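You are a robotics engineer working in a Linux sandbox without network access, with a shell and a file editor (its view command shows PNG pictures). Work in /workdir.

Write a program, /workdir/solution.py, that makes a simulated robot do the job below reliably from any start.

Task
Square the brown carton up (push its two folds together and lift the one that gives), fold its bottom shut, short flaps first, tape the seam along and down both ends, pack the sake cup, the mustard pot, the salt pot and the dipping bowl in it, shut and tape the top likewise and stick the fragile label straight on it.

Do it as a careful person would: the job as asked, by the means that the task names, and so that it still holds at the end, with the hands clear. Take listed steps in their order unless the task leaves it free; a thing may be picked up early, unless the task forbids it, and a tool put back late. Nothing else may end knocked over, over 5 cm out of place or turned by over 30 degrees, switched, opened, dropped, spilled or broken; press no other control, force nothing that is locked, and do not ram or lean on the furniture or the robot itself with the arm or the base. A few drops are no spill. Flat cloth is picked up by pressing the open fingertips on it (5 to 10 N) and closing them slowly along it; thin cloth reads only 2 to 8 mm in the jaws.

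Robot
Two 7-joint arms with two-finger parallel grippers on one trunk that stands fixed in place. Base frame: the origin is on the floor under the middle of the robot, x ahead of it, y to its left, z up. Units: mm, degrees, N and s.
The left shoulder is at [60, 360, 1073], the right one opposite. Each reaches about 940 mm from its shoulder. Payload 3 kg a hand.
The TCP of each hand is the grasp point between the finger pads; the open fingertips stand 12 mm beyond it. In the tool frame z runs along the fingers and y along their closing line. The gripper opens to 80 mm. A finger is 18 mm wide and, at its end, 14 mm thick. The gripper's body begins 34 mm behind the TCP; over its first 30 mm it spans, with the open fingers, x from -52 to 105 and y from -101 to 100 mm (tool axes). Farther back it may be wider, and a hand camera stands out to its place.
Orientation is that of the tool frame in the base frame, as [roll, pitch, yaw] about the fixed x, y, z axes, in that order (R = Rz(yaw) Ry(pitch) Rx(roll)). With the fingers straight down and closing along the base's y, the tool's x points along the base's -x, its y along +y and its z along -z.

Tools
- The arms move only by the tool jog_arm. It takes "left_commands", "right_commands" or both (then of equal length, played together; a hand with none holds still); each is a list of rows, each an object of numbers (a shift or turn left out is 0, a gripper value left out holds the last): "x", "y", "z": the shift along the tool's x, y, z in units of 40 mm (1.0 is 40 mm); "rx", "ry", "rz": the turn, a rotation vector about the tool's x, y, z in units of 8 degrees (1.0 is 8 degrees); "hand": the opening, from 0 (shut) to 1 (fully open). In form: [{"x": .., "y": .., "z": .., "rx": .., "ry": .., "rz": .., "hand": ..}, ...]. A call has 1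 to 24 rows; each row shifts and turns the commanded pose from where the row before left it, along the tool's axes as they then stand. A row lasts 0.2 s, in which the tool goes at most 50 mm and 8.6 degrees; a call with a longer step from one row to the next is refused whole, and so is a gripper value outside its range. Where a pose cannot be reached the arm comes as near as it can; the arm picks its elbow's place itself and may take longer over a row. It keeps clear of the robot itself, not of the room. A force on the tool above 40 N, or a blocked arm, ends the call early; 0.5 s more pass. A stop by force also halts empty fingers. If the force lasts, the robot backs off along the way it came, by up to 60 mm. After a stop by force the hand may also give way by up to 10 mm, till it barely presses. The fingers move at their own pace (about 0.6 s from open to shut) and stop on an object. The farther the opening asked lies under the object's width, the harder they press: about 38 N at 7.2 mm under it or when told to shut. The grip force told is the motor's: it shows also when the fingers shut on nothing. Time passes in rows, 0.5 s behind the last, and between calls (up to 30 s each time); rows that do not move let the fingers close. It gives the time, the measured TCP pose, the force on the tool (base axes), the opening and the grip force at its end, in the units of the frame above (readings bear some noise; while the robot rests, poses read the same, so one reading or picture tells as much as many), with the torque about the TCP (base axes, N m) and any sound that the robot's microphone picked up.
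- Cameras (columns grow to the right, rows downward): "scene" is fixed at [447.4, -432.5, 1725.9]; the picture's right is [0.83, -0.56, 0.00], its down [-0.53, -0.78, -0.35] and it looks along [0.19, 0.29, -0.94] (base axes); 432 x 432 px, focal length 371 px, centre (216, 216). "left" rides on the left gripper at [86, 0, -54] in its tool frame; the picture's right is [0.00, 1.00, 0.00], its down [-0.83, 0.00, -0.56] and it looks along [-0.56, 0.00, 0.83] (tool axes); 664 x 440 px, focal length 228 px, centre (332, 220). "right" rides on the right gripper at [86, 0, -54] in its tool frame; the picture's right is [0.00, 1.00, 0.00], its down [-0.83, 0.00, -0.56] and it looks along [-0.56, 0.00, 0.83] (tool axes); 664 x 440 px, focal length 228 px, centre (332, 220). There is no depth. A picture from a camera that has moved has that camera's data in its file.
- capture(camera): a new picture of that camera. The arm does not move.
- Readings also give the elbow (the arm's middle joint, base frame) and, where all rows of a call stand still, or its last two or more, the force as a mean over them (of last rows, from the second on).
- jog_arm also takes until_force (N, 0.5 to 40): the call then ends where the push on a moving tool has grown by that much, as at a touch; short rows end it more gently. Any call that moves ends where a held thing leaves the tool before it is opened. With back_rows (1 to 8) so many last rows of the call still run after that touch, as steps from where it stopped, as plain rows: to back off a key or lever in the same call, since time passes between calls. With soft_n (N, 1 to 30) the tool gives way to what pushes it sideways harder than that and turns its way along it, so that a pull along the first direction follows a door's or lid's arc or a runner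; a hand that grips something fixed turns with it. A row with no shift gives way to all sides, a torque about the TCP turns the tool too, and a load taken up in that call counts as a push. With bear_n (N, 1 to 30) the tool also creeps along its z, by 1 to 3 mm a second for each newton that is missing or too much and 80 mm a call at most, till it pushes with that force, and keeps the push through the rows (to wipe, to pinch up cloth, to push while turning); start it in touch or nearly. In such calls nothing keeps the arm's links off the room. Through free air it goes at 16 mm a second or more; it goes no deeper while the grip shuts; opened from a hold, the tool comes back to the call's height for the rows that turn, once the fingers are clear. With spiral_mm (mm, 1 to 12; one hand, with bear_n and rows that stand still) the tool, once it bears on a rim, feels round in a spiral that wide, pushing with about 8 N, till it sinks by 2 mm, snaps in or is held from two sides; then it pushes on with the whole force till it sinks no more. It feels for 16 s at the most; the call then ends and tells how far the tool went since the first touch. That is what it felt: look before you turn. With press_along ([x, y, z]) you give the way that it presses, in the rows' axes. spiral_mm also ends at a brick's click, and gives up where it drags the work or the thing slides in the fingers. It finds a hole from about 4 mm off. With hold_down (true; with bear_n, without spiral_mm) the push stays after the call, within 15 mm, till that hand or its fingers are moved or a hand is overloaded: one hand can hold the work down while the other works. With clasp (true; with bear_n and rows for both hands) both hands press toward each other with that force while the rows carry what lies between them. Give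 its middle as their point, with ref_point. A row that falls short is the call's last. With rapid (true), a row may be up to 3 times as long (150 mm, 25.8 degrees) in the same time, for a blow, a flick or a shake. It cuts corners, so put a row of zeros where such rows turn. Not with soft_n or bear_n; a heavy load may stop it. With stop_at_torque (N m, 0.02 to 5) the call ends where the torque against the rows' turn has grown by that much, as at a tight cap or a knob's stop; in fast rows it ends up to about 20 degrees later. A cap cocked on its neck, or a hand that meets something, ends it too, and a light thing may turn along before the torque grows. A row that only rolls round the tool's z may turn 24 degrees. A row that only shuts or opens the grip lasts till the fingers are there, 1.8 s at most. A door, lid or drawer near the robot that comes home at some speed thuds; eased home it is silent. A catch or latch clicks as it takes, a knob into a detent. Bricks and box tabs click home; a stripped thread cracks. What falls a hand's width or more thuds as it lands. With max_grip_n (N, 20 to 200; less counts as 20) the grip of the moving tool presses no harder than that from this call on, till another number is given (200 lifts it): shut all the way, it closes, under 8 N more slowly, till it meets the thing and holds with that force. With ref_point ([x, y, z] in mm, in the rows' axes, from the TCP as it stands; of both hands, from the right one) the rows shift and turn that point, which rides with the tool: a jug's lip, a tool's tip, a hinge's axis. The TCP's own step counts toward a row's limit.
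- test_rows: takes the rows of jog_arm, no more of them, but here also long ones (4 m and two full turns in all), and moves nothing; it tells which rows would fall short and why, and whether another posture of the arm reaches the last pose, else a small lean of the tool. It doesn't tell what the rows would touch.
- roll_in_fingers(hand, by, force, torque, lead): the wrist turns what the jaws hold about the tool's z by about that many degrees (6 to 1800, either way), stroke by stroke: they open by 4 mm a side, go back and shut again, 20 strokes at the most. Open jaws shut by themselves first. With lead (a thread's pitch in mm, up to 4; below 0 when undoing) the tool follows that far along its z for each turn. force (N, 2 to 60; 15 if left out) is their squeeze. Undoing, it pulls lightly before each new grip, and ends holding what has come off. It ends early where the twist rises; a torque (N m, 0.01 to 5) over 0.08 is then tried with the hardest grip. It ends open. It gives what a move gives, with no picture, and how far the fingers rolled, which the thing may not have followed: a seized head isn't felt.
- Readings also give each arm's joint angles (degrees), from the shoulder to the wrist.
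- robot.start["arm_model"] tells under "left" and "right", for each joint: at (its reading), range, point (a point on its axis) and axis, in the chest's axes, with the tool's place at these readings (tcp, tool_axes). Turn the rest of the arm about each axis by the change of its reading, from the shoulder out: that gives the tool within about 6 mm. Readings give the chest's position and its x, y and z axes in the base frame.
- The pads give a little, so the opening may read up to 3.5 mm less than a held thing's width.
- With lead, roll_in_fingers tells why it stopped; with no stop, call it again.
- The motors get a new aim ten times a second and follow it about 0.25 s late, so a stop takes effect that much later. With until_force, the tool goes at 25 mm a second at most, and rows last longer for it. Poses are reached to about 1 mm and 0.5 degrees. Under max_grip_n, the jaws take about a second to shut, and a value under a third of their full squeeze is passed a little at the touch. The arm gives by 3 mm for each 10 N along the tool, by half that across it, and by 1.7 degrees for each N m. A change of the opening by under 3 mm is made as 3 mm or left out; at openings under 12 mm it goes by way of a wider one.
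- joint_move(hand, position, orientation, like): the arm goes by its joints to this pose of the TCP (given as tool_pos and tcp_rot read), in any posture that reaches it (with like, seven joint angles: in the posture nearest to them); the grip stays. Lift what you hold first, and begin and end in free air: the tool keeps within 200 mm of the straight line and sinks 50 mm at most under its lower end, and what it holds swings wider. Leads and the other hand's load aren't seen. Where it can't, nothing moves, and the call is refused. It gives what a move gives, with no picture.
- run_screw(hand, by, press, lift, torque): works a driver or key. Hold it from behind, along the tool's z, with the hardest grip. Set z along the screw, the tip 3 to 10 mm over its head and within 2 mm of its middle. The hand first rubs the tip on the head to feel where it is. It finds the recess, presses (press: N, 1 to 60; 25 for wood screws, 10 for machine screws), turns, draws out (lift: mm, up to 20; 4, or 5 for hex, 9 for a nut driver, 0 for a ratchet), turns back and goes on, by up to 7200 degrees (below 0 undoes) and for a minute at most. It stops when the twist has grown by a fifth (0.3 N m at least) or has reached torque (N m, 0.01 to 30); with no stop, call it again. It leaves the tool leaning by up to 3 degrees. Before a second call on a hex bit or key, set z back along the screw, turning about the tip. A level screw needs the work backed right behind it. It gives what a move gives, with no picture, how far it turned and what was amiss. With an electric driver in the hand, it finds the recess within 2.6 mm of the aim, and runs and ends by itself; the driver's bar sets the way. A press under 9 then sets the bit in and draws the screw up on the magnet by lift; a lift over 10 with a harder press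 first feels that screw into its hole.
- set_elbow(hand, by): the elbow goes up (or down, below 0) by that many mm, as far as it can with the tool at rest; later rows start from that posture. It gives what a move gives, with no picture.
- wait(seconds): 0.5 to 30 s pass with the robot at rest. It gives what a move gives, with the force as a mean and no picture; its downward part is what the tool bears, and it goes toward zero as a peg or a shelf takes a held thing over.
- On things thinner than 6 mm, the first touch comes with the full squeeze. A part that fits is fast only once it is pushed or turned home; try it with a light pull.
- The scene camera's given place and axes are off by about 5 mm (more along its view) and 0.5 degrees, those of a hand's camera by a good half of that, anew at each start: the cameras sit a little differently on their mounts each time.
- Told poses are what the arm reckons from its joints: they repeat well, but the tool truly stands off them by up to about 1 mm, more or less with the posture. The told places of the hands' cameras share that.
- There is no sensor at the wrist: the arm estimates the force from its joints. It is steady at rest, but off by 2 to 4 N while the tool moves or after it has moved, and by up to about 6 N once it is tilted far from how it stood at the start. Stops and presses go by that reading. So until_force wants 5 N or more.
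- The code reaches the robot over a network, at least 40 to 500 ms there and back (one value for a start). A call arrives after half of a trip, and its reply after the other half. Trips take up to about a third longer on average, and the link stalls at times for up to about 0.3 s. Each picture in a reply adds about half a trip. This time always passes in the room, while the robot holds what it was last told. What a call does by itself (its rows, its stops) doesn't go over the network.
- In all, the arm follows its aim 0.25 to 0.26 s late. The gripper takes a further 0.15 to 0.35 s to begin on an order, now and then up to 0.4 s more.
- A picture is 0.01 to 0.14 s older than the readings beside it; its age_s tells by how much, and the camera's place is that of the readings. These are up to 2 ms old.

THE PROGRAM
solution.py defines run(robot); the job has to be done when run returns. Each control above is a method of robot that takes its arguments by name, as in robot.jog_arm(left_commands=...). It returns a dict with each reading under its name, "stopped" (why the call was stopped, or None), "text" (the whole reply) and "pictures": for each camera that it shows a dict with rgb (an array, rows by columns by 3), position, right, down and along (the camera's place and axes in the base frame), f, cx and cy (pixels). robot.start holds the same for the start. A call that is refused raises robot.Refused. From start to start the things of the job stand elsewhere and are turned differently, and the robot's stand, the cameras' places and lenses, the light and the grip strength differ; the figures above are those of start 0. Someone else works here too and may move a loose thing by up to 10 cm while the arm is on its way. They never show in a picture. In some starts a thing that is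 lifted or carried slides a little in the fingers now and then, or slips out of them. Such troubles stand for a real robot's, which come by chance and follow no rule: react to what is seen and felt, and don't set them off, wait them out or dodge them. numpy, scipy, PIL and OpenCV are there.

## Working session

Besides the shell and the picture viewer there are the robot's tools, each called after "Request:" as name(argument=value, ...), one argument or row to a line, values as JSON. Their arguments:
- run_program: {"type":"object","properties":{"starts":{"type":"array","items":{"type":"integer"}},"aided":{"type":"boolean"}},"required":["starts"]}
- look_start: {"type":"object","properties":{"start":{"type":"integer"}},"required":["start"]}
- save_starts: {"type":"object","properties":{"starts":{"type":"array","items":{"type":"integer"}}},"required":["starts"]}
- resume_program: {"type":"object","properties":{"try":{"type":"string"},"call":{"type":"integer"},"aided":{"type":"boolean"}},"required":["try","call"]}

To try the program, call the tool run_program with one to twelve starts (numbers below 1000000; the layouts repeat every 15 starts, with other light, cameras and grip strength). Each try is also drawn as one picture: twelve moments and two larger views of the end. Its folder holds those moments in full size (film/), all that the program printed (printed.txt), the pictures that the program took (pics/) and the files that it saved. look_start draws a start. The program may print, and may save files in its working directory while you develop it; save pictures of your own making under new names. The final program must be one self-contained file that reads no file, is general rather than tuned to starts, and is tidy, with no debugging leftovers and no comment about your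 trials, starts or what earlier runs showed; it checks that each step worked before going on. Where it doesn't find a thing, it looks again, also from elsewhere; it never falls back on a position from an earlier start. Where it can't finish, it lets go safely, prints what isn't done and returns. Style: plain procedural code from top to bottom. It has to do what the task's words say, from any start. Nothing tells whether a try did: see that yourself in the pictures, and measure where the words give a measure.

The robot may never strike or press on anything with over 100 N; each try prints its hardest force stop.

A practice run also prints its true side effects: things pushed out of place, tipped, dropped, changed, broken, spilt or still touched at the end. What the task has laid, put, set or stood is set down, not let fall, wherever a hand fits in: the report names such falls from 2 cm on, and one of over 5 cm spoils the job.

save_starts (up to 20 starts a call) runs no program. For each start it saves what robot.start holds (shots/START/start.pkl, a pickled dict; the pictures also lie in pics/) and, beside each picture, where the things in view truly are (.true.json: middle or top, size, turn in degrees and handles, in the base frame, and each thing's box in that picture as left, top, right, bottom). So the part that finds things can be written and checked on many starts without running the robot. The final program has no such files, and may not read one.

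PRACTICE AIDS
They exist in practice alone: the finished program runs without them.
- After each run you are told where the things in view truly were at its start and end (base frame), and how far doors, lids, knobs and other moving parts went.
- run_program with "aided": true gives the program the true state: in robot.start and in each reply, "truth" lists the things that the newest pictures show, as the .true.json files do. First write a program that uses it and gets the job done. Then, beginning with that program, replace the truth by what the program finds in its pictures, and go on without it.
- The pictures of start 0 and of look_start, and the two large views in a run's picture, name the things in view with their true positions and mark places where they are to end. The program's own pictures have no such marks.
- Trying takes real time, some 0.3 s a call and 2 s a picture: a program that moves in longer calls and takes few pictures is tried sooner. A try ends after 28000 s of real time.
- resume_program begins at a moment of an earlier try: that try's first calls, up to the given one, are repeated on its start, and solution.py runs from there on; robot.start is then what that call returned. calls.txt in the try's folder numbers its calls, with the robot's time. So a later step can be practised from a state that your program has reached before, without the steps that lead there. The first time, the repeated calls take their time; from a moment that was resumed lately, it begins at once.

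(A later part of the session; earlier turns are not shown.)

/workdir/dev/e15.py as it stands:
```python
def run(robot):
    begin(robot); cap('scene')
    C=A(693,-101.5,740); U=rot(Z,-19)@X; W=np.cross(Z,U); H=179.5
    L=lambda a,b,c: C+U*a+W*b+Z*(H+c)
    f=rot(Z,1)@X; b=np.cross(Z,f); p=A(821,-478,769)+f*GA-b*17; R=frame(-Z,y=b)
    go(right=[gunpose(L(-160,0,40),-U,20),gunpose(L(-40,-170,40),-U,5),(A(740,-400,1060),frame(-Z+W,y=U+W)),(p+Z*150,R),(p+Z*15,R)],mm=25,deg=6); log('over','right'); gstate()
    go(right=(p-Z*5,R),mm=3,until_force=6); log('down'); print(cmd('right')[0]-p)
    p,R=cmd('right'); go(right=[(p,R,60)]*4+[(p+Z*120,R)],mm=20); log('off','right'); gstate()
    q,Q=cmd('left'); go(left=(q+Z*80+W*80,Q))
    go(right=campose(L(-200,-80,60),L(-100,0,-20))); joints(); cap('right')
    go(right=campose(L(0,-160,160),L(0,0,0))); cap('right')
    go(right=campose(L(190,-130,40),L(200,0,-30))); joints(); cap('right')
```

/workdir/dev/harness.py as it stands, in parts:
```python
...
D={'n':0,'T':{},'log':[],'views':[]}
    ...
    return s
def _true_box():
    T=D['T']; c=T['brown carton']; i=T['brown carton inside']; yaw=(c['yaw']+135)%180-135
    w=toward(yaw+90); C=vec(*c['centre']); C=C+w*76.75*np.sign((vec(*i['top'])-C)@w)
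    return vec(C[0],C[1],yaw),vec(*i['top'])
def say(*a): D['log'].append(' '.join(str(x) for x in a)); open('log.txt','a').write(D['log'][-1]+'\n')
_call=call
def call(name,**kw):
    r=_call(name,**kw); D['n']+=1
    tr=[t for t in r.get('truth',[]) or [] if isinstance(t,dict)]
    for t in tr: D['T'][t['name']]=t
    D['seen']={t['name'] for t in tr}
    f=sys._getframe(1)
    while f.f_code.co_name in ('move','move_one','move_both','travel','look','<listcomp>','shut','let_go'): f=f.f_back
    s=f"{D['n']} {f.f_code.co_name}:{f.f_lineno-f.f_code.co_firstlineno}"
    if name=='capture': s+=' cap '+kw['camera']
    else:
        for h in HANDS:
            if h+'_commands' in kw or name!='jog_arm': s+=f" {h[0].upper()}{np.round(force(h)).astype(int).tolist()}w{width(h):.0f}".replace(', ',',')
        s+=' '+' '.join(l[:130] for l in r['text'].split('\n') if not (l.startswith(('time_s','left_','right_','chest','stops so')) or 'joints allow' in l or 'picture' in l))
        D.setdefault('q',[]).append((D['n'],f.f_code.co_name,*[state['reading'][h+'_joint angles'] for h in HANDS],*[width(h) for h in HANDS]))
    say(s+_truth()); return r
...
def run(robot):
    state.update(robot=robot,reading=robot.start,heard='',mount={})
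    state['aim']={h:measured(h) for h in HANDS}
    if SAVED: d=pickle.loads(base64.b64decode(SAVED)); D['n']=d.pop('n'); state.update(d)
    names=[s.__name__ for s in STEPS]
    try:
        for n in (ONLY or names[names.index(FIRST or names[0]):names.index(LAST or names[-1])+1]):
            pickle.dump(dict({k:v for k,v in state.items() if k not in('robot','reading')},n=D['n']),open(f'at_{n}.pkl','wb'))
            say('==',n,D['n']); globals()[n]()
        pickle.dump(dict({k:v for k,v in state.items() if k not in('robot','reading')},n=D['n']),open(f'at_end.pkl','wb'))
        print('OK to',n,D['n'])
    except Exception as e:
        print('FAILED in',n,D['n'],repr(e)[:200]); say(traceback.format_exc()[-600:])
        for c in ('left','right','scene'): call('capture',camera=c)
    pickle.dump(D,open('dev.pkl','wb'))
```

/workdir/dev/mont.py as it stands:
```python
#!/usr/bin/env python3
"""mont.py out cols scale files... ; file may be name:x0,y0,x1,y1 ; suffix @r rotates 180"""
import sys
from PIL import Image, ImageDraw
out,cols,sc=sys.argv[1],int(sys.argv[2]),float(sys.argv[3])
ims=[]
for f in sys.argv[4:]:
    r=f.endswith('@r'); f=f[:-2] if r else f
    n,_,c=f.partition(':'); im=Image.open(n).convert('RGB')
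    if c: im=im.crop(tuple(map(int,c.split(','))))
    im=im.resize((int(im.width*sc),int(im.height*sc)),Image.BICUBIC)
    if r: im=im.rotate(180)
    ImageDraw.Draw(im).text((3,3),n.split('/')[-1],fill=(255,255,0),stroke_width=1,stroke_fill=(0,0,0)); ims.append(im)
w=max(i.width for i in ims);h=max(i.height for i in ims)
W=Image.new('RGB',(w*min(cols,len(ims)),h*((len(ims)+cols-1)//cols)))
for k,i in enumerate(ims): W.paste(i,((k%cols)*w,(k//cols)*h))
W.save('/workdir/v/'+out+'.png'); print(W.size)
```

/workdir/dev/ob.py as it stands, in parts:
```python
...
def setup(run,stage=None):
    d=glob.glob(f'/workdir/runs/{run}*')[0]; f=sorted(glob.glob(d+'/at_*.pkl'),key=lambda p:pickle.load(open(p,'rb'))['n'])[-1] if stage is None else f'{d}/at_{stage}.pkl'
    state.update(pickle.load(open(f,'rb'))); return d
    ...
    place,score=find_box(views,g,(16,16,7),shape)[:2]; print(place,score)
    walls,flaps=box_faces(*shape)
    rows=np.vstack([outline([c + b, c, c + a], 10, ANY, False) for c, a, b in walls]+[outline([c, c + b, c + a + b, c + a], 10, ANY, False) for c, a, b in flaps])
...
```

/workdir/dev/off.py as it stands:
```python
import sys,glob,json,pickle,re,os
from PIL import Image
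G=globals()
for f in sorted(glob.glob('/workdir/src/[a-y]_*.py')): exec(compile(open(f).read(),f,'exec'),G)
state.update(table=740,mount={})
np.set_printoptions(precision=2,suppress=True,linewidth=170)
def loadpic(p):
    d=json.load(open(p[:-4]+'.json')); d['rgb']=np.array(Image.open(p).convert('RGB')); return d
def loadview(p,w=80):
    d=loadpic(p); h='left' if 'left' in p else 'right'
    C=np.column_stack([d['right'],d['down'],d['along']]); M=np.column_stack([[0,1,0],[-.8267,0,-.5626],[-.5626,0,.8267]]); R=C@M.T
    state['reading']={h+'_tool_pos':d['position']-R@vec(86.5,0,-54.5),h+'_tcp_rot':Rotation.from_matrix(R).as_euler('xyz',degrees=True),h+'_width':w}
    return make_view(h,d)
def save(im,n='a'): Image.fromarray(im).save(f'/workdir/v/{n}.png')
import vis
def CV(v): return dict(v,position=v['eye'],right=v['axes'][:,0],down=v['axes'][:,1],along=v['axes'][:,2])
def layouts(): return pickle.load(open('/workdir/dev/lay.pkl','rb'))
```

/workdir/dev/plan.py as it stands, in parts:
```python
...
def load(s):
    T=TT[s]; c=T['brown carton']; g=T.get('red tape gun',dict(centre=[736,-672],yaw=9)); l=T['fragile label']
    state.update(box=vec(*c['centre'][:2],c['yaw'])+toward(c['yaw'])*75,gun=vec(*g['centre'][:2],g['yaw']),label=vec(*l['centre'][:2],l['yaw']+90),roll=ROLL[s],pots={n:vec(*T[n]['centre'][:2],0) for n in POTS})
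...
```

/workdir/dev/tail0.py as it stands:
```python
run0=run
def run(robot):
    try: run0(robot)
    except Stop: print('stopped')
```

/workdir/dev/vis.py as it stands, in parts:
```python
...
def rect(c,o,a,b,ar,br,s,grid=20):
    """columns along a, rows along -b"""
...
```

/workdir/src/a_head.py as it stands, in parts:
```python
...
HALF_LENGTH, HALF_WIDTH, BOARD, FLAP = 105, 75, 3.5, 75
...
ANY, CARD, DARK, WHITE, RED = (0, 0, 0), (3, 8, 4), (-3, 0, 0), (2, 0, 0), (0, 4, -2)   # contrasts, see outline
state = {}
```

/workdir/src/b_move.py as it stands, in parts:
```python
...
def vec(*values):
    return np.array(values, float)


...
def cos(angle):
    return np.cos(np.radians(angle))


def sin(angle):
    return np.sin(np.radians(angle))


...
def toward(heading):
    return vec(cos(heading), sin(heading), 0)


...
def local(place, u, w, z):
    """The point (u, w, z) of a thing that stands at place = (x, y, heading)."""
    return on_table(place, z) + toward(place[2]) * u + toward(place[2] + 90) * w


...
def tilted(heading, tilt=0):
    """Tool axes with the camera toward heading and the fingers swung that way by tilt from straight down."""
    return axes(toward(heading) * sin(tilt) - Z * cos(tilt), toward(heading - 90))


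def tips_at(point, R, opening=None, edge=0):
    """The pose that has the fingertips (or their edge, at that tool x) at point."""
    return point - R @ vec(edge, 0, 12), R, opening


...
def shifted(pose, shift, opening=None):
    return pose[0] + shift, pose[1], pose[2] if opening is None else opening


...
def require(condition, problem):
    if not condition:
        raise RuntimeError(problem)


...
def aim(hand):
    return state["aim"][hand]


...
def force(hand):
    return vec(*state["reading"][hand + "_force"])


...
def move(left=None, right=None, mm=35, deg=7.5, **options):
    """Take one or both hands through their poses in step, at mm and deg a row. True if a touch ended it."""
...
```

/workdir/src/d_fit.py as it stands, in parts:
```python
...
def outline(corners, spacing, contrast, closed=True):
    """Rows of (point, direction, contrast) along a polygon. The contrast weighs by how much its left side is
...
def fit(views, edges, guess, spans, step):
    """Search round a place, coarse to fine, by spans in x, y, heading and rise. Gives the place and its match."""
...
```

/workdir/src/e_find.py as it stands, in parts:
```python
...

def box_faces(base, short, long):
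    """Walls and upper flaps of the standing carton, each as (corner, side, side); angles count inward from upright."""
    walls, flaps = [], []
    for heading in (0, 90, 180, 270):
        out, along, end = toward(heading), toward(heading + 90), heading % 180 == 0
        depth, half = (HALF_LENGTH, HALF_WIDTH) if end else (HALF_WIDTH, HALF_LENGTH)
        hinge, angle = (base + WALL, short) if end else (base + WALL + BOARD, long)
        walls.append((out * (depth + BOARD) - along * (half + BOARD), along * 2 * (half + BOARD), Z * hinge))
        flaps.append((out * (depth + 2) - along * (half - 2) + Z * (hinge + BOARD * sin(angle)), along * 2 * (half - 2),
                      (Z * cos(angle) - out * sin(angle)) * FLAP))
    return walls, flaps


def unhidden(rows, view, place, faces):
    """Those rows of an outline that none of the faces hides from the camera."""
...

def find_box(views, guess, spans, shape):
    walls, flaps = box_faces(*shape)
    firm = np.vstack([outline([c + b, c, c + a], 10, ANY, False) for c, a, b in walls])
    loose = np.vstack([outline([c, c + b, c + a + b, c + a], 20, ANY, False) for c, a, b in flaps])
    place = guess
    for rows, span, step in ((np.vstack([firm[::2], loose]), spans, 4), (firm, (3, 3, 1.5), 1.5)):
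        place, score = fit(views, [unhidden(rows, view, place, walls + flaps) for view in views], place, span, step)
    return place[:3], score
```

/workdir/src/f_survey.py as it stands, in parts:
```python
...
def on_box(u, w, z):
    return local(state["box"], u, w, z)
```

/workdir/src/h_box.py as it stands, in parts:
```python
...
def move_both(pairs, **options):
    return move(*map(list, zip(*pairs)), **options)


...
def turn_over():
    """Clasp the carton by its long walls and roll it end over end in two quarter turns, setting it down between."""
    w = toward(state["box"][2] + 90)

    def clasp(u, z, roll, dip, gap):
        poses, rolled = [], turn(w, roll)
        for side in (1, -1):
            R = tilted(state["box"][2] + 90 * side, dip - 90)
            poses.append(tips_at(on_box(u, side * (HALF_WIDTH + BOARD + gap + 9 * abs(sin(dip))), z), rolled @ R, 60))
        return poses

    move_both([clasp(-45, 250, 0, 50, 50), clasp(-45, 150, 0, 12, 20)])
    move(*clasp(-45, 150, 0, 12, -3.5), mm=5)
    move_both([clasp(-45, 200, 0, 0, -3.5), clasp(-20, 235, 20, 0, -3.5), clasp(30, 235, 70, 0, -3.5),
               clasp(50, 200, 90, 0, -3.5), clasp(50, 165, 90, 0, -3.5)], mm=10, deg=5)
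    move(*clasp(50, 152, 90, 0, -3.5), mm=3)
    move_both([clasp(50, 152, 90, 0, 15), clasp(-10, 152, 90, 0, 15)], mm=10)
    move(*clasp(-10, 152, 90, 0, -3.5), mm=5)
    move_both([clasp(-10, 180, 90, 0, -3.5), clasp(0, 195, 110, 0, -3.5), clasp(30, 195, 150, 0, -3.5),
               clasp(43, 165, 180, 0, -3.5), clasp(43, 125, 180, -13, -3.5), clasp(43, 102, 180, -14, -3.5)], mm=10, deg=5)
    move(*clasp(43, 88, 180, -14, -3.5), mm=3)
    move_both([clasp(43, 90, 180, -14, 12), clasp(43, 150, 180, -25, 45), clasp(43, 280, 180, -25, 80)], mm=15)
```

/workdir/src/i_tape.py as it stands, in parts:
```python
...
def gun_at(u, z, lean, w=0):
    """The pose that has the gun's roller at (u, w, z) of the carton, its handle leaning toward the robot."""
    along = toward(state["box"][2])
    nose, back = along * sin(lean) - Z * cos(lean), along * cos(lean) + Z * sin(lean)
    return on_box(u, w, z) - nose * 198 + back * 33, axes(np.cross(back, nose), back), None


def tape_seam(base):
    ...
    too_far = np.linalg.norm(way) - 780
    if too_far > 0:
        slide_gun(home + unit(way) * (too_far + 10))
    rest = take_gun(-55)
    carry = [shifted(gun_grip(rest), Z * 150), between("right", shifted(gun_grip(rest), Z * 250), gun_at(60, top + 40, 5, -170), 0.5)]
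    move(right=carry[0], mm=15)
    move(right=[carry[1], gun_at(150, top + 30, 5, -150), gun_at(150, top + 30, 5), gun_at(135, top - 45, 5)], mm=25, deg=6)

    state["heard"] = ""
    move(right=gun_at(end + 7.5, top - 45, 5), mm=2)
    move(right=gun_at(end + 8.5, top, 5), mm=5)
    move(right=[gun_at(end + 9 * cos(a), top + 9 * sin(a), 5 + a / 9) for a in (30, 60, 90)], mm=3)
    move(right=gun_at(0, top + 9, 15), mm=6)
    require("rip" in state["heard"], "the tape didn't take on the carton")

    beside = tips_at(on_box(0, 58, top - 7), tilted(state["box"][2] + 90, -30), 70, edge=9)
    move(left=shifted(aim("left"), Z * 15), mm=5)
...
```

Request:
resume_program(
  try="043_start13",
  call=53,
  aided=true,
)

```text
start 13: the program ran to its end; ended at 459 s after 64 calls; force stops 0; side effects: pk carton is still touched; pk carton back is still touched; picture: runs/044_start13/film.png
truly, at the start (base frame, mm): brown carton middle [731.0, -73.0, 742.0], turned -93.0 degrees; sake cup middle [625.0, 235.0, 760.0], turned 134.0 degrees; brown carton inside top [686.0, -71.0, 818.0], turned -93.0 degrees; mustard pot middle [718.0, 243.0, 761.0], turned -49.0 degrees; salt pot middle [894.0, 91.0, 759.0], turned -24.0 degrees; dipping bowl middle [649.0, 121.0, 757.0], turned 172.0 degrees; fragile label middle [862.0, 282.0, 815.0], turned -81.0 degrees; brown carton back bottom flap middle [634.0, -218.0, 751.0], turned to 0.0 degrees (shut 90.0, open 0.0); brown carton front bottom flap middle [642.0, -68.0, 742.0], turned to 0.0 degrees (shut 90.0, open 0.0); brown carton left bottom flap middle [648.0, -39.0, 748.0], turned to 0.0 degrees (shut 90.0, open 0.0); brown carton back wall middle [723.0, -223.0, 751.0], turned to 178.0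 degrees (shut 90.0, open 0.0); brown carton left wall middle [733.0, -43.0, 748.0], turned to 2.0 degrees (shut 90.0, open 0.0); brown carton back top flap middle [811.0, -228.0, 751.0], turned to 0.0 degrees (shut 90.0, open 0.0); label feeder middle [887.0, 286.0, 777.0], turned -81.0 degrees; brown carton left top flap middle [817.0, -48.0, 748.0], turned to 0.0 degrees (shut 90.0, open 0.0); brown carton front top flap middle [820.0, -78.0, 742.0], turned to 0.0 degrees (shut 90.0, open 0.0)
truly, at the end (base frame, mm): brown carton middle [668.0, -258.0, 905.0], turned -13.0 degrees; mustard pot middle [718.0, 243.0, 761.0], turned -49.0 degrees; dipping bowl middle [649.0, 121.0, 757.0], turned 172.0 degrees; fragile label middle [862.0, 282.0, 815.0], turned -81.0 degrees; brown carton back wall middle [719.0, -113.0, 900.0], turned to 92.6 degrees (shut 90.0, open 0.0); brown carton front bottom flap middle [728.0, -239.0, 910.0], turned to 90.2 degrees (shut 90.0, open 0.0); brown carton left wall middle [684.0, -183.0, 1009.0], turned to 87.5 degrees (shut 90.0, open 0.0); brown carton front top flap middle [584.0, -229.0, 897.0], turned to 0.2 degrees (shut 90.0, open 0.0); brown carton back top flap middle [635.0, -85.0, 892.0], turned to 1.2 degrees (shut 90.0, open 0.0); brown carton left top flap middle [604.0, -155.0, 1001.0], turned to 0.0 degrees (shut 90.0, open 0.0); brown carton right wall middle [703.0, -188.0, 796.0], turned to 87.5 degrees (shut 90.0, open 0.0); brown carton right top flap middle [623.0, -160.0, 788.0], turned to -0.0 degrees (shut 90.0, open 0.0); red tape gun middle [822.0, -479.0, 769.0], turned 1.0 degrees; carton leaflet middle [1106.0, -112.0, 873.0], turned -75.0 degrees
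truly, parts that move: brown carton back bottom flap turns from 90 (shut) to 0 (open) degrees: 0 at the start, -1.2 to 90.3 on the way, 90.3 at the end; brown carton front bottom flap turns from 90 (shut) to 0 (open) degrees: 0 at the start, -0.1 to 90.3 on the way, 90.2 at the end; brown carton left bottom flap turns from 90 (shut) to 0 (open) degrees: 0 at the start, 0 to 144.8 on the way, 90 at the end; brown carton back wall turns from 90 (shut) to 0 (open) degrees: 178 at the start, 48.1 to 178 on the way, 92.6 at the end; brown carton left wall turns from 90 (shut) to 0 (open) degrees: 2 at the start, 2 to 131.9 on the way, 87.5 at the end; brown carton back top flap turns from 90 (shut) to 0 (open) degrees: 0 at the start, 0 to 1.3 on the way, 1.2 at the end; brown carton left top flap turns from 90 (shut) to 0 (open) degrees: 0 at the start, 0 to 0 on the way, 0 at the end; brown carton front top flap turns from 90 (shut) to 0 (open) degrees: 0 at the start, -0.4 to 1 on the way, 0.2 at the end
FAILED in open_top 114 RuntimeError('a pose is out of reach')
```

```bash
cd /workdir; dev/lg 044
```

```text
runs/044_start13
== close_bottom 53
54 locate_box:3 L[-1,-1,0]w80 R[1,-2,0]w80  C[595,-173,866]/-90/90 lw=86 bowl[649,121,757] labe[862,282,815]/-81 must[718,243,761] gun[821,-478,769]/1 cup[625,235,760] sa
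56 locate_box:4 cap right C[595,-173,866]/-90/90 lw=86
   find_box [] -> (([ 673.1, -179.2,  -90.1]), (0.6265774499330257)) true (([ 671.8, -173. ,  -90. ]), ([ 672., -173.,  911.]))
57 fold_short_flaps:12 L[-1,-2,-3]w80 R[-2,-1,0]w80  C[595,-173,866]/-90/90 lw=86
58 fold_short_flaps:13 L[-2,-6,2]w80 R[-1,1,3]w80  C[595,-176,866]/-91/90 lb=104 lw=88 rb=106
59 fold_short_flaps:13 L[-1,-5,-1]w80 R[-2,2,1]w80  C[594,-176,866]/-90/90 lb=144 lw=89 rb=145
60 fold_short_flaps:14 L[-1,-4,-1]w80 R[-2,1,0]w80  C[594,-176,866]/-90/90 lb=145 lw=89 rb=147
61 fold_short_flaps:15 L[-2,-1,-3]w80 R[-1,-2,-2]w80  C[596,-177,866]/-90/90 lb=88 lw=89 rb=89
62 locate_box:3 L[-1,0,-1]w80 R[1,-1,0]w80  C[596,-177,866]/-90/90 lb=88 lw=89 rb=89
64 locate_box:4 cap right C[596,-177,866]/-90/90 lb=88 lw=89 rb=89
   find_box [] -> (([ 673.2, -181.6,  -90.2]), (0.6145098318153561)) true (([ 672.8, -177. ,  -90. ]), ([ 672., -177.,  911.]))
65 stand_aside:3 L[0,0,0]w80  C[596,-177,866]/-90/90 lb=88 lw=89 rb=89
66 turn_box:11 R[0,-1,0]w45  C[596,-177,866]/-90/90 lb=88 lw=89 rb=89
67 turn_box:12 R[0,-2,1]w45  C[596,-177,866]/-90/90 lb=88 lw=89 rb=89
68 turn_box:13 R[0,-2,1]w3  C[596,-177,866]/-90/90 lb=88 lw=89 rb=89
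69 turn_box:14 R[0,0,0]w3  C[642,-251,867]/-20/90 lb=88 lw=87 rb=89
70 turn_box:15 R[0,0,0]w44  C[641,-251,866]/-20/90 lb=88 lw=87 rb=89
71 turn_box:16 R[1,-1,1]w44  C[641,-251,866]/-20/90 lb=88 lw=87 rb=89
72 locate_box:3 L[-1,-2,0]w80 R[0,-2,1]w80  C[641,-251,866]/-20/90 lb=88 lw=87 rb=89
74 locate_box:4 cap right C[641,-251,866]/-20/90 lb=88 lw=87 rb=89
   find_box [] -> (([ 669.1, -179.5,  -20.4]), (0.6594888214834926)) true (([ 667.3, -178.9,  -20. ]), ([ 668., -179.,  911.]))
75 fold_long_flaps:6 L[-1,0,-3]w70 R[-1,-2,-1]w70  C[641,-251,866]/-20/90 lb=88 lw=87 rb=89
76 fold_long_flaps:7 L[-2,3,5]w70 R[-2,-4,4]w70  C[641,-250,866]/-20/90 lw=87
77 fold_long_flaps:8 L[-2,2,4]w70 R[-3,-5,4]w70  C[641,-250,866]/-20/90 lw=87
78 fold_long_flaps:9 L[-2,-2,-1]w20  C[641,-249,866]/-20/90 bb=53 lw=87
79 fold_long_flaps:10 L[-4,2,6]w20  C[641,-249,866]/-20/90 lw=87
80 fold_long_flaps:11 R[-3,-3,-2]w70  C[641,-250,866]/-20/90 lw=87
== tape_bottom 80
81 take_gun:3 R[0,-1,1]w80  C[641,-250,866]/-20/90 lw=87
82 take_gun:4 cap right C[641,-250,866]/-20/90 lw=87
   find_gun [] -> [ 821.2 -479.4    0.8]
83 take_gun:8 R[0,0,2]w56  C[641,-250,866]/-20/90 lw=87
84 take_gun:9 R[-1,0,1]w56  C[641,-250,866]/-20/90 lw=87
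85 take_gun:9 R[0,0,-3]w22  C[641,-250,866]/-20/90 lw=87
86 tape_seam:9 R[1,-1,-4]w22  C[641,-250,866]/-20/90 lw=87 gun[820,-479,921]/1
87 tape_seam:10 R[-5,-2,-9]w22  C[641,-250,866]/-20/90 lw=87 gun[793,-385,1096]/-14t91
88 tape_seam:10 R[-4,-3,-9]w22  C[641,-250,866]/-20/90 lw=87 gun[830,-240,1022]/-19t90
89 tape_seam:13 R[0,-4,-9]w22 heard: rip C[641,-250,866]/-20/90 lw=87 gun[816,-235,1023]/-20t90
90 tape_seam:14 R[-2,-4,-6]w22 heard: rip C[641,-250,866]/-20/90 lw=87 gun[814,-234,1067]/-21t90
91 tape_seam:15 R[-4,-4,-7]w22  C[641,-250,866]/-20/90 lw=87 gun[781,-221,1080]/-20t90
92 tape_seam:16 R[-4,-4,-9]w22 heard: snap, rip C[641,-250,866]/-20/90 lw=87 gun[680,-183,1081]/-20t90
93 tape_seam:20 L[-1,-3,-2]w20  C[641,-250,866]/-20/90 lw=87 gun[680,-183,1080]/-20t90
94 tape_seam:21 L[0,0,-2]w70  C[641,-250,866]/-20/90 lw=87
95 tape_seam:22 L[0,-2,8]w70  C[641,-250,866]/-20/90 lw=87 gun[680,-184,1080]/-20t90
96 tape_seam:23 R[-5,-3,-4]w22 heard: rip, rip, rip C[641,-250,866]/-20/90 lw=87 gun[492,-114,1055]/-21t90
97 tape_seam:23 R[-5,-2,-8]w22  C[641,-250,866]/-20/90 lw=87 gun[484,-111,1050]/-21t90
98 tape_seam:24 R[-4,-3,-8]w22  C[641,-250,866]/-20/90 lw=87 gun[441,-95,1003]/-20t90
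99 tape_seam:25 R[-10,0,-8]w22 heard: rip, rip C[642,-250,866]/-20/90 lw=87 gun[441,-95,948]/-20t90
100 tape_seam:26 R[-9,-2,-8]w22 heard: snap C[643,-250,866]/-20/90 lw=88 gun[509,-120,1006]/-20t90
101 tape_seam:27 R[-5,-3,-8]w22  C[643,-250,866]/-20/90 lw=88 gun[477,-108,1010]/-20t90
102 tape_seam:30 R[-4,-3,-8]w22  C[643,-250,866]/-20/90 lw=88 gun[719,-429,1088]/-51t60
103 tape_seam:30 R[0,-1,-4]w22  C[643,-250,866]/-20/90 lw=88 gun[822,-478,783]/1t1
104 lay_gun:1 R[2,-2,0]w22  C[643,-250,866]/-20/90 lw=88 gun[822,-479,769]/1
105 lay_gun:2 R[1,-1,1]w56  C[643,-250,866]/-20/90 lw=88
106 lay_gun:3 R[-2,-2,0]w56  C[643,-250,866]/-20/90 lw=88
107 tape_seam:34 L[-1,-2,-1]w70 R[0,-2,0]w56  C[642,-249,866]/-20/90 lw=88
108 locate_box:3 L[0,-2,0]w80 R[0,-1,-1]w80  C[642,-249,866]/-20/90 lw=88
110 locate_box:4 cap right C[642,-249,866]/-20/90 lw=88
   find_box [] -> (([ 670.1, -178.4,  -20. ]), (0.6357372943783591)) true (([ 668.3, -176.9,  -20. ]), ([ 669., -177.,  911.]))
== open_top 110
111 turn_over:11 L[-2,-2,-3]w60 R[-4,-3,-5]w60  C[642,-249,866]/-20/90 lw=88
112 turn_over:12 L[2,5,-3]w60 R[-6,-9,-4]w60  C[643,-249,866]/-20/90 lw=88
113 turn_over:13 L[0,4,-4]w60 R[-7,-9,-5]w60  C[665,-258,909]/-20/90 lw=87
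114 turn_over:13 L[2,5,-8]w60 R[-8,-10,-2]w60 left hand out of reach, approached as far as the arm can: row 1 (row 1: the arm is stretched; short by 9.0 mm and 4.0 degree
, 200, 90, 0, -3.5), clasp(50, 165, 90, 0, -3.5)], mm=10, deg=5)
               ^^^^^^^^^^^^^^^^^^^^^^^^^^^^^^^^^^^^^^^^^^^^^^^^^^^^^^^^^^^^^^^^^^^^^^^^
  File "solution.py", line 753, in move_both
    return move(*map(list, zip(*pairs)), **options)
  File "solution.py", line 176, in move
    require("as was asked" in str(reply["stopped"]), reply["stopped"] or "a pose is out of reach")
    ~~~~~~~^^^^^^^^^^^^^^^^^^^^^^^^^^^^^^^^^^^^^^^^^^^^^^^^^^^^^^^^^^^^^^^^^^^^^^^^^^^^^^^^^^^^^^^
  File "solution.py", line 110, in require
    raise RuntimeError(problem)
RuntimeError: a pose is out of reach

116 run:13 cap right C[668,-258,905]/-13/89 lw=87
117 run:13 cap scene C[668,-258,905]/-13/89 lw=88 leaf[1106,-112,873]/-75
```

```bash
cd /workdir; grep -n "snap" runs/02[4-9]*/printed.txt runs/03[0-3]*/printed.txt | cut -c1-160; ls runs/044_start13/pics | grep png | tail -12; grep -n "gunpose" dev/e1[3-6].py | cut -c1-220
```

```text
runs/026_start13/printed.txt:19:17 l40: L[2,-2,4] R[-8,-2,-9] C[664,-173,866]/-19/90 bb=90 fb=90 lb=90 lw=87 rb=90 heard: snap
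runs/028_start13/printed.txt:20:!! right hand out of reach, approached as far as the arm can: row 6 (row 6: joint 5 at its end (1 is at the shoulder); short by 
runs/028_start13/printed.txt:21:22 FAILED: L[0,0,9] R[-2,-3,-9] C[669,-173,866]/-17/90 bb=90 fb=90 lb=90 lw=88 rb=90 right hand out of reach, approached as far 
runs/029_start13/printed.txt:19:22 l40: L[1,-2,9] R[-8,-1,-9] C[664,-173,866]/-19/90 bb=90 fb=90 lb=90 lw=87 rb=90 heard: snap
074_left.png
075_right.png
084_left.png
085_right.png
096_left.png
097_right.png
106_right.png
137_left.png
138_right.png
144_left.png
145_right.png
146_scene.png
dev/e13.py:5:    G=lambda u,z,lam: gunpose(L(u,0,z),-U,lam)
dev/e14.py:5:    G=lambda u,z,lam: gunpose(L(u,0,z),-U,lam)
dev/e15.py:6:    go(right=[gunpose(L(-160,0,40),-U,20),gunpose(L(-40,-170,40),-U,5),(A(740,-400,1060),frame(-Z+W,y=U+W)),(p+Z*150,R),(p+Z*15,R)],mm=25,deg=6); log('over','right'); gstate()
dev/e16.py:5:    G=lambda u,z,lam: gunpose(L(u,0,z),-U,lam)
dev/e16.py:14:    go(right=gunpose(L(-190,-60,-110),-U,0),mm=20); cap('right')
```

```bash
cd /workdir; cat dev/e13.py | head -24; grep -v '^   q' runs/026_start13/printed.txt | grep -v "{'name" | cut -c1-130; python3 dev/mont.py v/a.png 2 1.3 runs/044_start13/pics/137_left.png runs/044_start13/pics/138_right.png
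```

```text
def run(robot):
    begin(robot); cap('scene')
    C=A(691,-101.5,740); U=rot(Z,-20)@X; W=np.cross(Z,U); H=179.5
    L=lambda a,b,c: C+U*a+W*b+Z*(H+c)
    G=lambda u,z,lam: gunpose(L(u,0,z),-U,lam)
    go(right=G(140,-52,5),mm=15); log('low'); f0=force('right')
    for u in (126,122,120,118,116): go(right=G(u,-52,5),mm=4); log(f'u{u}')
    log('p','scene'); gstate()
    for z in (-40,-20,0): go(right=G(117,z,5),mm=5); log(f'z{z}')
    for a in (30,60,90): go(right=G(108.5+9*cs(a),9*sn(a),5+a/9),mm=3); log(f'a{a}')
    for u in (90,60,30,0): go(right=G(u,9,15),mm=6); log(f'u{u}')
    log('p','scene'); gstate(); cap('left'); cap('right')
    p,R=cmd('left'); go(left=(p+Z*15,R),mm=5); log('left up','left')
    go(left=(p+Z*80+W*80,R),mm=15); log('left up','left'); print([t['name'] for t in S['r']['truth']])
3 hold: L[0,-1,3] R[-4,-4,-4] C[662,-173,866]/-20/90 bb=90 fb=90 lb=90 lw=87
4 u-40: L[-1,-1,4] R[-4,-4,-3] C[662,-173,866]/-20/90 bb=90 fb=90 lb=90 lw=87 heard: rip, rip
5 u-80: L[-1,-1,4] R[-4,-4,-6] C[662,-173,866]/-20/90 bb=90 fb=90 lb=90 lw=87 heard: rip
6 u-108.5: L[-1,-1,4] R[-7,-1,-4] C[662,-173,866]/-20/90 bb=90 fb=90 lb=90 lw=87 heard: rip
7 a30: L[-1,0,4] R[-5,-2,-9] C[662,-173,866]/-20/90 bb=90 fb=90 lb=90 lw=87
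8 a60: L[-1,0,4] R[-6,-4,-9] C[662,-173,866]/-20/90 bb=90 fb=90 lb=90 lw=87
9 a90: L[-1,-1,4] R[-7,-3,-7] C[662,-173,866]/-20/90 bb=90 fb=90 lb=90 lw=87
10 z-20: L[1,-2,4] R[-7,-3,-9] C[663,-173,866]/-20/90 bb=90 fb=90 lb=90 lw=87 heard: rip
11 z-40: L[1,-2,4] R[-9,-2,-8] C[663,-173,866]/-19/90 bb=90 fb=90 lb=90 lw=87
12 z-55: L[2,-2,4] R[-8,-2,-9] C[664,-173,866]/-19/90 bb=90 fb=90 lb=90 lw=87
13 p: L[2,-2,4] R[-8,-2,-9] C[664,-173,866]/-19/90 bb=90 fb=90 lb=90 lw=87
14 l55: L[1,-2,4] R[-6,-1,-10] C[664,-173,866]/-19/90 bb=90 fb=90 lb=90 lw=87 rb=90
15 l50: L[2,-2,4] R[-7,-2,-9] C[664,-173,866]/-19/90 bb=90 fb=90 lb=90 lw=87 rb=90
16 l45: L[2,-2,4] R[-6,-3,-9] C[664,-173,866]/-19/90 bb=90 fb=90 lb=90 lw=87 rb=90
17 l40: L[2,-2,4] R[-8,-2,-9] C[664,-173,866]/-19/90 bb=90 fb=90 lb=90 lw=87 rb=90 heard: snap
18 l35: L[1,-2,4] R[-6,-2,-10] C[664,-173,866]/-19/90 bb=90 fb=90 lb=90 lw=87 rb=90
19 l30: L[2,-2,4] R[-9,-2,-7] C[664,-173,866]/-19/90 bb=90 fb=90 lb=90 lw=87 rb=90
20 l25: L[3,-2,3] R[-10,-1,-4] C[665,-173,866]/-19/90 bb=90 fb=90 lb=90 lw=87 rb=90
21 p: L[3,-2,3] R[-10,-1,-4] C[665,-173,866]/-19/90 bb=90 fb=90 lb=90 lw=87 rb=90
23 u-130: L[2,-2,4] R[-4,-2,-8] C[665,-173,866]/-19/90 bb=90 fb=90 lb=90 lw=87 rb=90
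24 u-140: L[2,-2,4] R[-4,-3,-8] C[665,-173,866]/-19/90 bb=90 fb=90 lb=90 lw=87 rb=90
25 u-160: L[2,-2,4] R[-4,-4,-8] C[665,-173,866]/-19/90 bb=90 fb=90 lb=90 lw=87 rb=90
26 p: L[2,-2,4] R[-4,-4,-8] C[665,-173,866]/-19/90 bb=90 fb=90 lb=90 lw=87 rb=90Traceback (most recent call last):
  File "/workdir/dev/mont.py", line 17, in <module>
    W.save('/workdir/v/'+out+'.png'); print(W.size)
    ~~~~~~^^^^^^^^^^^^^^^^^^^^^^^^^^
    fp = builtins.open(filename, "w+b")
FileNotFoundError: [Errno 2] No such file or directory: '/workdir/v/v/a.png.png'
```

View /workdir/v/a.png

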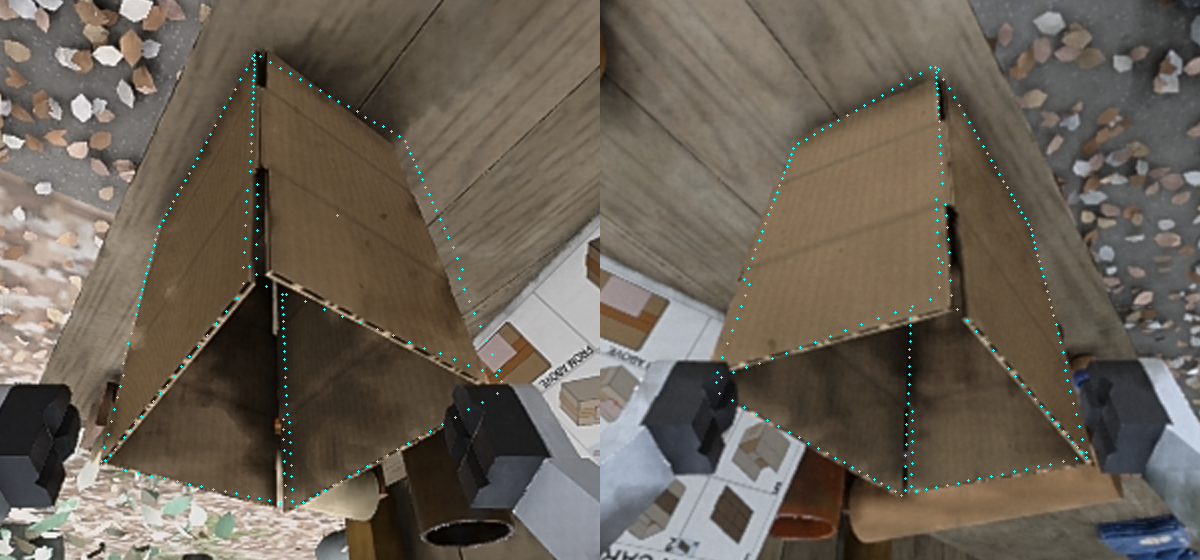

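```bash
cd /workdir/dev; cat > ot.py <<'E'
# ot.py run picL picR base x y yaw: rectified top and near end of the box
from ob import *
a=sys.argv; d=setup(a[1]); views=[loadview(glob.glob(f'{d}/pics/{n}_*.png')[0]) for n in a[2].split(',')]; base=float(a[3]); p=vec(*a[4:7]); u,w=toward(p[2]),toward(p[2]+90)
top=base+108
save(np.vstack([np.hstack([vis.rect(CV(v),local(p,-108.5,0,top),Z,w,(-100,0),(-90,90),2),vis.rect(CV(v),local(p,0,0,top),u,w,(-120,120),(-90,90),2)]) for v in views]))
E
python3 ot.py 044 137,138 71.5 670.1 -178.4 -20
```

```text
(no output)
```

View /workdir/v/a.png

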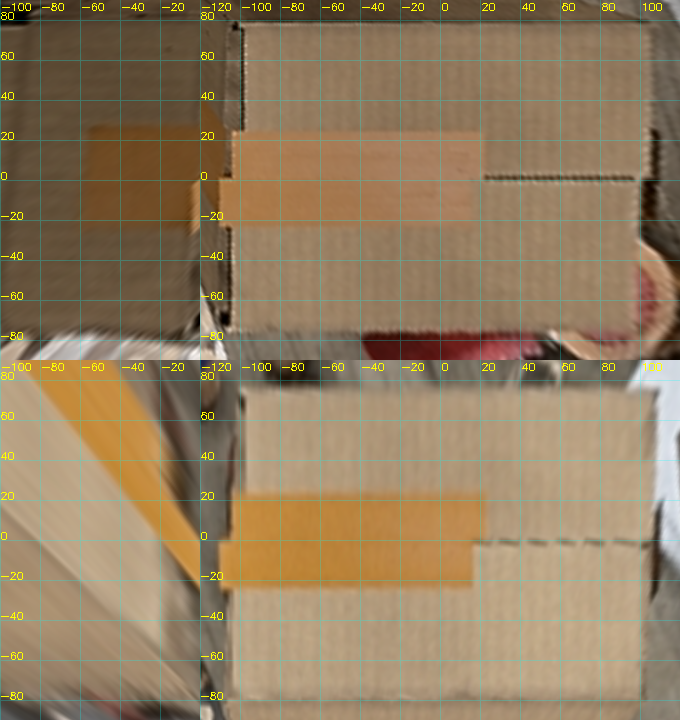

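```bash
cd /workdir; grep -v '^   q' runs/025_start13/printed.txt | cut -c1-170; grep -n "def gunpose" -A6 dev/lib0.py dev/tail0.py; grep -n "^GA" dev/*.py; ls runs/025_start13/pics | grep png | tail
```

```text
2 low: L[-2,-1,7] R[-4,-3,-7] C[662,-173,866]/-20/90 bb=90 fb=90 lb=90 lw=87 rb=90
3 u126: L[-2,-1,7] R[-4,-3,-7] C[662,-173,866]/-20/90 bb=90 fb=90 lb=90 lw=87 rb=90
4 u122: L[-2,-1,7] R[-3,-2,-7] C[662,-173,866]/-20/90 bb=90 fb=90 lb=90 lw=87 rb=90
5 u120: L[-3,-1,7] R[-2,-3,-8] C[662,-173,866]/-20/90 bb=90 fb=90 lb=90 lw=87 rb=90
6 u118: L[-3,-1,7] R[-1,-4,-7] C[662,-173,866]/-20/90 bb=90 fb=90 lb=90 lw=87 rb=90
7 u116: L[-3,-1,7] R[0,-4,-8] C[662,-173,866]/-20/90 bb=90 fb=90 lb=90 lw=87 rb=90 heard: rip
8 p: L[-3,-1,7] R[0,-4,-8] C[662,-173,866]/-20/90 bb=90 fb=90 lb=90 lw=87 rb=90
       {'name': 'red tape gun', 'centre': [836.0, -157.0, 1014.0], 'size': [307.0, 125.0, 58.0], 'yaw': -23.0, 'tilt': 90, 'foot_top_z': [855.0, 1174.0], 'handles': [[811
9 z-40: L[-3,-1,7] R[-1,-4,-8] C[662,-173,866]/-20/90 bb=90 fb=90 lb=90 lw=87 rb=90
10 z-20: L[-3,-1,7] R[-2,-4,-9] C[662,-173,866]/-20/90 bb=90 fb=90 lb=90 lw=87 rb=90 heard: rip
11 z0: L[-3,-1,7] R[-2,-5,-5] C[662,-173,866]/-20/90 bb=90 fb=90 lb=90 lw=87 rb=90 heard: rip
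12 a30: L[-3,-1,7] R[-3,-3,-7] C[662,-173,866]/-20/90 bb=90 fb=90 lb=90 lw=87 rb=90 heard: rip
13 a60: L[-2,-1,7] R[-3,-4,-8] C[662,-173,866]/-20/90 bb=90 fb=90 lb=90 lw=87 rb=90
14 a90: L[-2,-1,7] R[-4,-3,-5] C[662,-173,866]/-20/90 bb=90 fb=90 lb=90 lw=87 rb=90
15 u90: L[-2,-2,6] R[-4,-2,-4] C[662,-173,866]/-20/90 bb=90 fb=90 lb=90 lw=87 rb=90
16 u60: L[-2,-1,7] R[-5,-3,-6] C[662,-173,866]/-20/90 bb=90 fb=90 lb=90 lw=87 rb=90 heard: rip
17 u30: L[-2,-1,7] R[-4,-3,-5] C[662,-173,866]/-20/90 bb=90 fb=90 lb=90 lw=87 rb=90 heard: rip
18 u0: L[-2,-1,6] R[-4,-3,-5] C[662,-173,866]/-20/90 bb=90 fb=90 lb=90 lw=87 rb=90 heard: rip
19 p: L[-2,-1,6] R[-4,-3,-5] C[662,-173,866]/-20/90 bb=90 fb=90 lb=90 lw=87 rb=90
       {'name': 'red tape gun', 'centre': [700.0, -106.0, 1080.0], 'size': [307.0, 125.0, 58.0], 'yaw': -21.0, 'tilt': 90, 'foot_top_z': [916.0, 1245.0], 'handles': [[662
23 left up: L[-1,-2,-3] R[-4,-3,-4] C[662,-173,866]/-20/90 bb=90 fb=90 lb=90 lw=87
25 left up: L[-1,-1,-3] R[-5,-3,-3] C[662,-173,866]/-20/90 bb=90 fb=90 lb=90 lw=87
['brown carton', 'sake cup', 'brown carton inside', 'mustard pot', 'salt pot', 'dipping bowl', 'fragile label', 'red tape gun', 'brown carton back bottom flap', 'brown ca
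dev/lib0.py:127:def gunpose(roller,t,lam,up=Z):
dev/lib0.py-128-    f=-up*cs(lam)-t*sn(lam); b=-t*cs(lam)+up*sn(lam); n=np.cross(f,b)
dev/lib0.py-129-    return roller+f*(GA-143)+b*33,frame(-n,y=b)
dev/lib0.py-130-def gstate():
dev/lib0.py-131-    for t in S['r'].get('truth',[]):
dev/lib0.py-132-        if 'tape' in t['name']: print('      ',{k:v for k,v in t.items() if k!='box'})
dev/e3.py:1:GA=-55
dev/lib0.py:126:GA=-55
117_scene.png
124_scene.png
136_scene.png
137_left.png
138_right.png
140_left.png
142_left.png
```

```bash
cd /workdir/dev; cat > jq <<'E'
#!/usr/bin/env python3
import sys,glob,pickle
d=sorted(glob.glob(f'/workdir/runs/{sys.argv[1]}*'))[0]; D=pickle.load(open(d+'/dev.pkl','rb'))
for n,f,l,r,*w in D['q']:
    if int(sys.argv[2])<=n<=int(sys.argv[3]): print(n,f,[round(a) for a in l],[round(a) for a in r])
E
chmod +x jq; ./jq 044 108 114; grep "^114" ../runs/044_start13/log.txt | cut -c1-400; python3 -c "
import pickle; print(pickle.load(open('/workdir/shots/0/start.pkl','rb'))['arm_model']['left']['range'])"; grep -n "def cl\|go(" e15.py e17.py | cut -c1-200 | head -30
```

```text
108 locate_box [68, 13, -35, 105, 13, 57, -32] [2, -8, -2, 128, 8, 56, -64]
111 turn_over [20, 55, -2, 77, 81, 83, -132] [-2, 24, -7, 132, 96, 77, -155]
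112 turn_over [22, 55, -1, 77, 82, 81, -131] [-1, 24, -6, 131, 98, 75, -154]
113 turn_over [19, 85, 4, 23, 86, 89, -26] [-8, 30, -3, 116, 99, 86, -65]
114 turn_over [19, 85, 4, 23, 86, 89, -26] [-9, 32, -3, 115, 99, 86, -61]
114 turn_over:13 L[2,5,-8]w60 R[-8,-10,-2]w60 left hand out of reach, approached as far as the arm can: row 1 (row 1: the arm is stretched; short by 9.0 mm and 4.0 degrees) C[667,-258,905]/-12/89 lw=87
[[-164.0, 164.0], [-99.0, 99.0], [-164.0, 164.0], [6.0, 174.0], [-164.0, 164.0], [-33.0, 179.0], [-209.0, 119.0]]
e15.py:6:    go(right=[gunpose(L(-160,0,40),-U,20),gunpose(L(-40,-170,40),-U,5),(A(740,-400,1060),frame(-Z+W,y=U+W)),(p+Z*150,R),(p+Z*15,R)],mm=25,deg=6); log('over','right'); gstate()
e15.py:7:    go(right=(p-Z*5,R),mm=3,until_force=6); log('down'); print(cmd('right')[0]-p)
e15.py:8:    p,R=cmd('right'); go(right=[(p,R,60)]*4+[(p+Z*120,R)],mm=20); log('off','right'); gstate()
e15.py:9:    q,Q=cmd('left'); go(left=(q+Z*80+W*80,Q))
e15.py:10:    go(right=campose(L(-200,-80,60),L(-100,0,-20))); joints(); cap('right')
e15.py:11:    go(right=campose(L(0,-160,160),L(0,0,0))); cap('right')
e15.py:12:    go(right=campose(L(190,-130,40),L(200,0,-30))); joints(); cap('right')
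e17.py:4:    def clasp(s,c,dn,roll,gap,o=60):
e17.py:8:        go(left=[f(1,*a) for a in args],right=[f(-1,*a) for a in args],**kw); log(tag,cam)
e17.py:24:    go(left=tip(L(0,120,140),frame(-W-Z*1.5,x=-U)),right=tip(L(0,-120,140),frame(W-Z*1.5,x=-U))); joints()
```

```bash
cd /workdir; python3 - <<'E'
p='src/h_box.py'; s=open(p).read()
a=s.index('    move_both([clasp(-45, 250, 0, 50, 50)')
s=s[:a]+'''    move_both([clasp(-45, 250, 0, 50, 50), clasp(-45, 150, 0, 12, 20)])
    move(*clasp(-45, 150, 0, 12, -4), mm=5)
    move_both([clasp(-45, 200, 0, 0, -4), clasp(-30, 235, 20, 0, -4), clasp(0, 235, 70, 0, -4),
               clasp(15, 200, 90, 0, -4), clasp(15, 165, 90, 0, -4)], mm=10, deg=5)
    move(*clasp(15, 152, 90, 0, -4), mm=3)
    move_both([clasp(15, 152, 90, 0, 15), clasp(-45, 152, 90, 0, 15)], mm=10)
    move(*clasp(-45, 152, 90, 0, -4), mm=5)
    move_both([clasp(-45, 180, 90, 0, -4), clasp(-30, 195, 110, 0, -4), clasp(0, 195, 150, 0, -4),
               clasp(20, 165, 180, 0, -4), clasp(20, 125, 180, -13, -4), clasp(20, 102, 180, -14, -4)], mm=10, deg=5)
    move(*clasp(20, 88, 180, -14, -4), mm=3)
    move_both([clasp(20, 90, 180, -14, 12), clasp(10, 150, 180, -25, 45), clasp(-10, 280, 180, -25, 80)], mm=15)
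    state["box"] = state["box"] - toward(state["box"][2]) * 25
'''
open(p,'w').write(s)

p='src/i_tape.py'; s=open(p).read()
a=s.index('    state["heard"] = ""'); b=s.index('    cut = ')
s=s[:a]+'''    state["heard"], weight = "", force("right")[2]
    move(right=gun_at(end + 6, top - 45, 5), mm=2)
    move(right=gun_at(end + 7, top, 5), mm=5)
    move(right=[gun_at(end + 7 * cos(a), top + 7 * sin(a), 5 + a / 9) for a in (30, 60, 90)] + [gun_at(end - 10, top + 7, 15)], mm=3)
    level = top + 7 + np.clip((force("right")[2] - weight - 13) / 5, -2, 2)
    move(right=[gun_at(end - 10, level, 15), gun_at(0, level, 15)], mm=6)
    require("rip" in state["heard"] and "snap" not in state["heard"], "the tape didn't take on the carton")

    beside = tips_at(on_box(0, 58, top - 7), tilted(state["box"][2] + 90, -30), 70, edge=9)
    move(left=shifted(aim("left"), Z * 15), mm=5)
    move(left=[shifted(aim("left"), Z * 50 + toward(state["box"][2] + 90) * 80), shifted(beside, Z * 30)], mm=15)
    move(left=beside, mm=5)
    move(right=[gun_at(u, level - 1, lean) for u, lean in ((-40, 30), (-80, 45), (-end, 55))], mm=10, deg=3)
    move(right=[gun_at(-end - 6.5 * sin(a), top + 6.5 * cos(a), 55 + 21 * a / 90) for a in (30, 60, 90)], mm=6)
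    move(right=[gun_at(-end - 7, top - depth, 76) for depth in (10, 52)], mm=4)
    move(right=[gun_at(-end - 7, top - 52, lean) for lean in range(70, 39, -5)], mm=6)
    move(right=gun_at(-160, top - 52, 37), mm=10)
'''+s[b:]
open(p,'w').write(s)

p='src/e_find.py'; s=open(p).read()
s=s.replace('''def box_faces(base, short, long):
    """Walls and upper flaps of the standing carton, each as (corner, side, side); angles count inward from upright."""''','''def box_faces(base, short, long, skew=0):
    """Walls and upper flaps of the standing carton, each as (corner, side, side). The flaps' angles count inward
    from upright; skew is by how much the corners are off square."""''')
s=s.replace('''                      (Z * cos(angle) - out * sin(angle)) * FLAP))
    return walls, flaps''','''                      (Z * cos(angle) - out * sin(angle)) * FLAP))
    return vec(*walls, *flaps) @ vec(X, toward(90 + skew), Z)''')
a=s.index('def find_box')
s=s[:a]+'''def find_box(views, guess, spans, shape):
    def fit_faces(place, skew, with_flaps, spans, step):
        faces = box_faces(*shape, skew)
        rows = [outline([c + b, c, c + a], 20 if with_flaps else 10, ANY, False) for c, a, b in faces[:4]]
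        rows += [outline([c, c + b, c + a + b, c + a], 20, ANY, False) for c, a, b in faces[4:] if with_flaps]
        return fit(views, [unhidden(np.vstack(rows), view, place, faces) for view in views], place, spans, step)

    rough = fit_faces(guess, 0, True, spans, 4)[0]
    place, score = max((fit_faces(rough, skew, False, (3, 3, 1.5), 1.5) for skew in range(-5, 6)), key=lambda found: found[1])
    return place[:3], score


'''
open(p,'w').write(s)
p='dev/harness.py'; s=open(p).read()
a=s.index('def _true_box'); b=s.index('def say')
s=s[:a]+'''def _true_box():
    T=D['T']; c=T['brown carton']; yaw=(c['yaw']+135)%180-135
    for a,b in (('brown carton','brown carton back wall'),('brown carton left wall','brown carton right wall')):
        if a in D['seen2'] and b in D['seen2']: return vec(*(vec(*T[a]['centre'])+T[b]['centre'])[:2]/2,yaw)
'''+s[b:]
s=s.replace("    D['seen']={t['name'] for t in tr}","    D['seen2']=set(D.get('seen',()))|{t['name'] for t in tr}; D['seen']={t['name'] for t in tr}")
s=s.replace("say(traceback.format_exc()[-600:])","say(' '.join(f'{f.name}:{f.lineno}' for f in traceback.extract_tb(e.__traceback__)))")
open(p,'w').write(s)
p='dev/ob.py'; s=open(p).read()
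s=s.replace("walls,flaps=box_faces(*shape)","F=box_faces(*shape); walls,flaps=list(F[:4]),list(F[4:])")
open(p,'w').write(s)
E
cd dev; time python3 ob.py 044 096 097 71.5 90 0 672 -180 -20;  python3 ob.py 044 074 075 71.5 0 0 672 -180 -90; python3 ob.py 044 137 138 71.5 90 90 672 -180 -20; ./build from=044:tape_bottom
```

```text
[ 671.88 -181.75  -20.61] 0.673453021797571
[ 672.12 -178.5   -89.84] 0.6595293274982631
[ 672.38 -181.75  -19.37] 0.6455084856291612
resume 044_start13 call 80
built 1170
real	0m1.750s
user	0m1.578s
sys	0m0.164s
```

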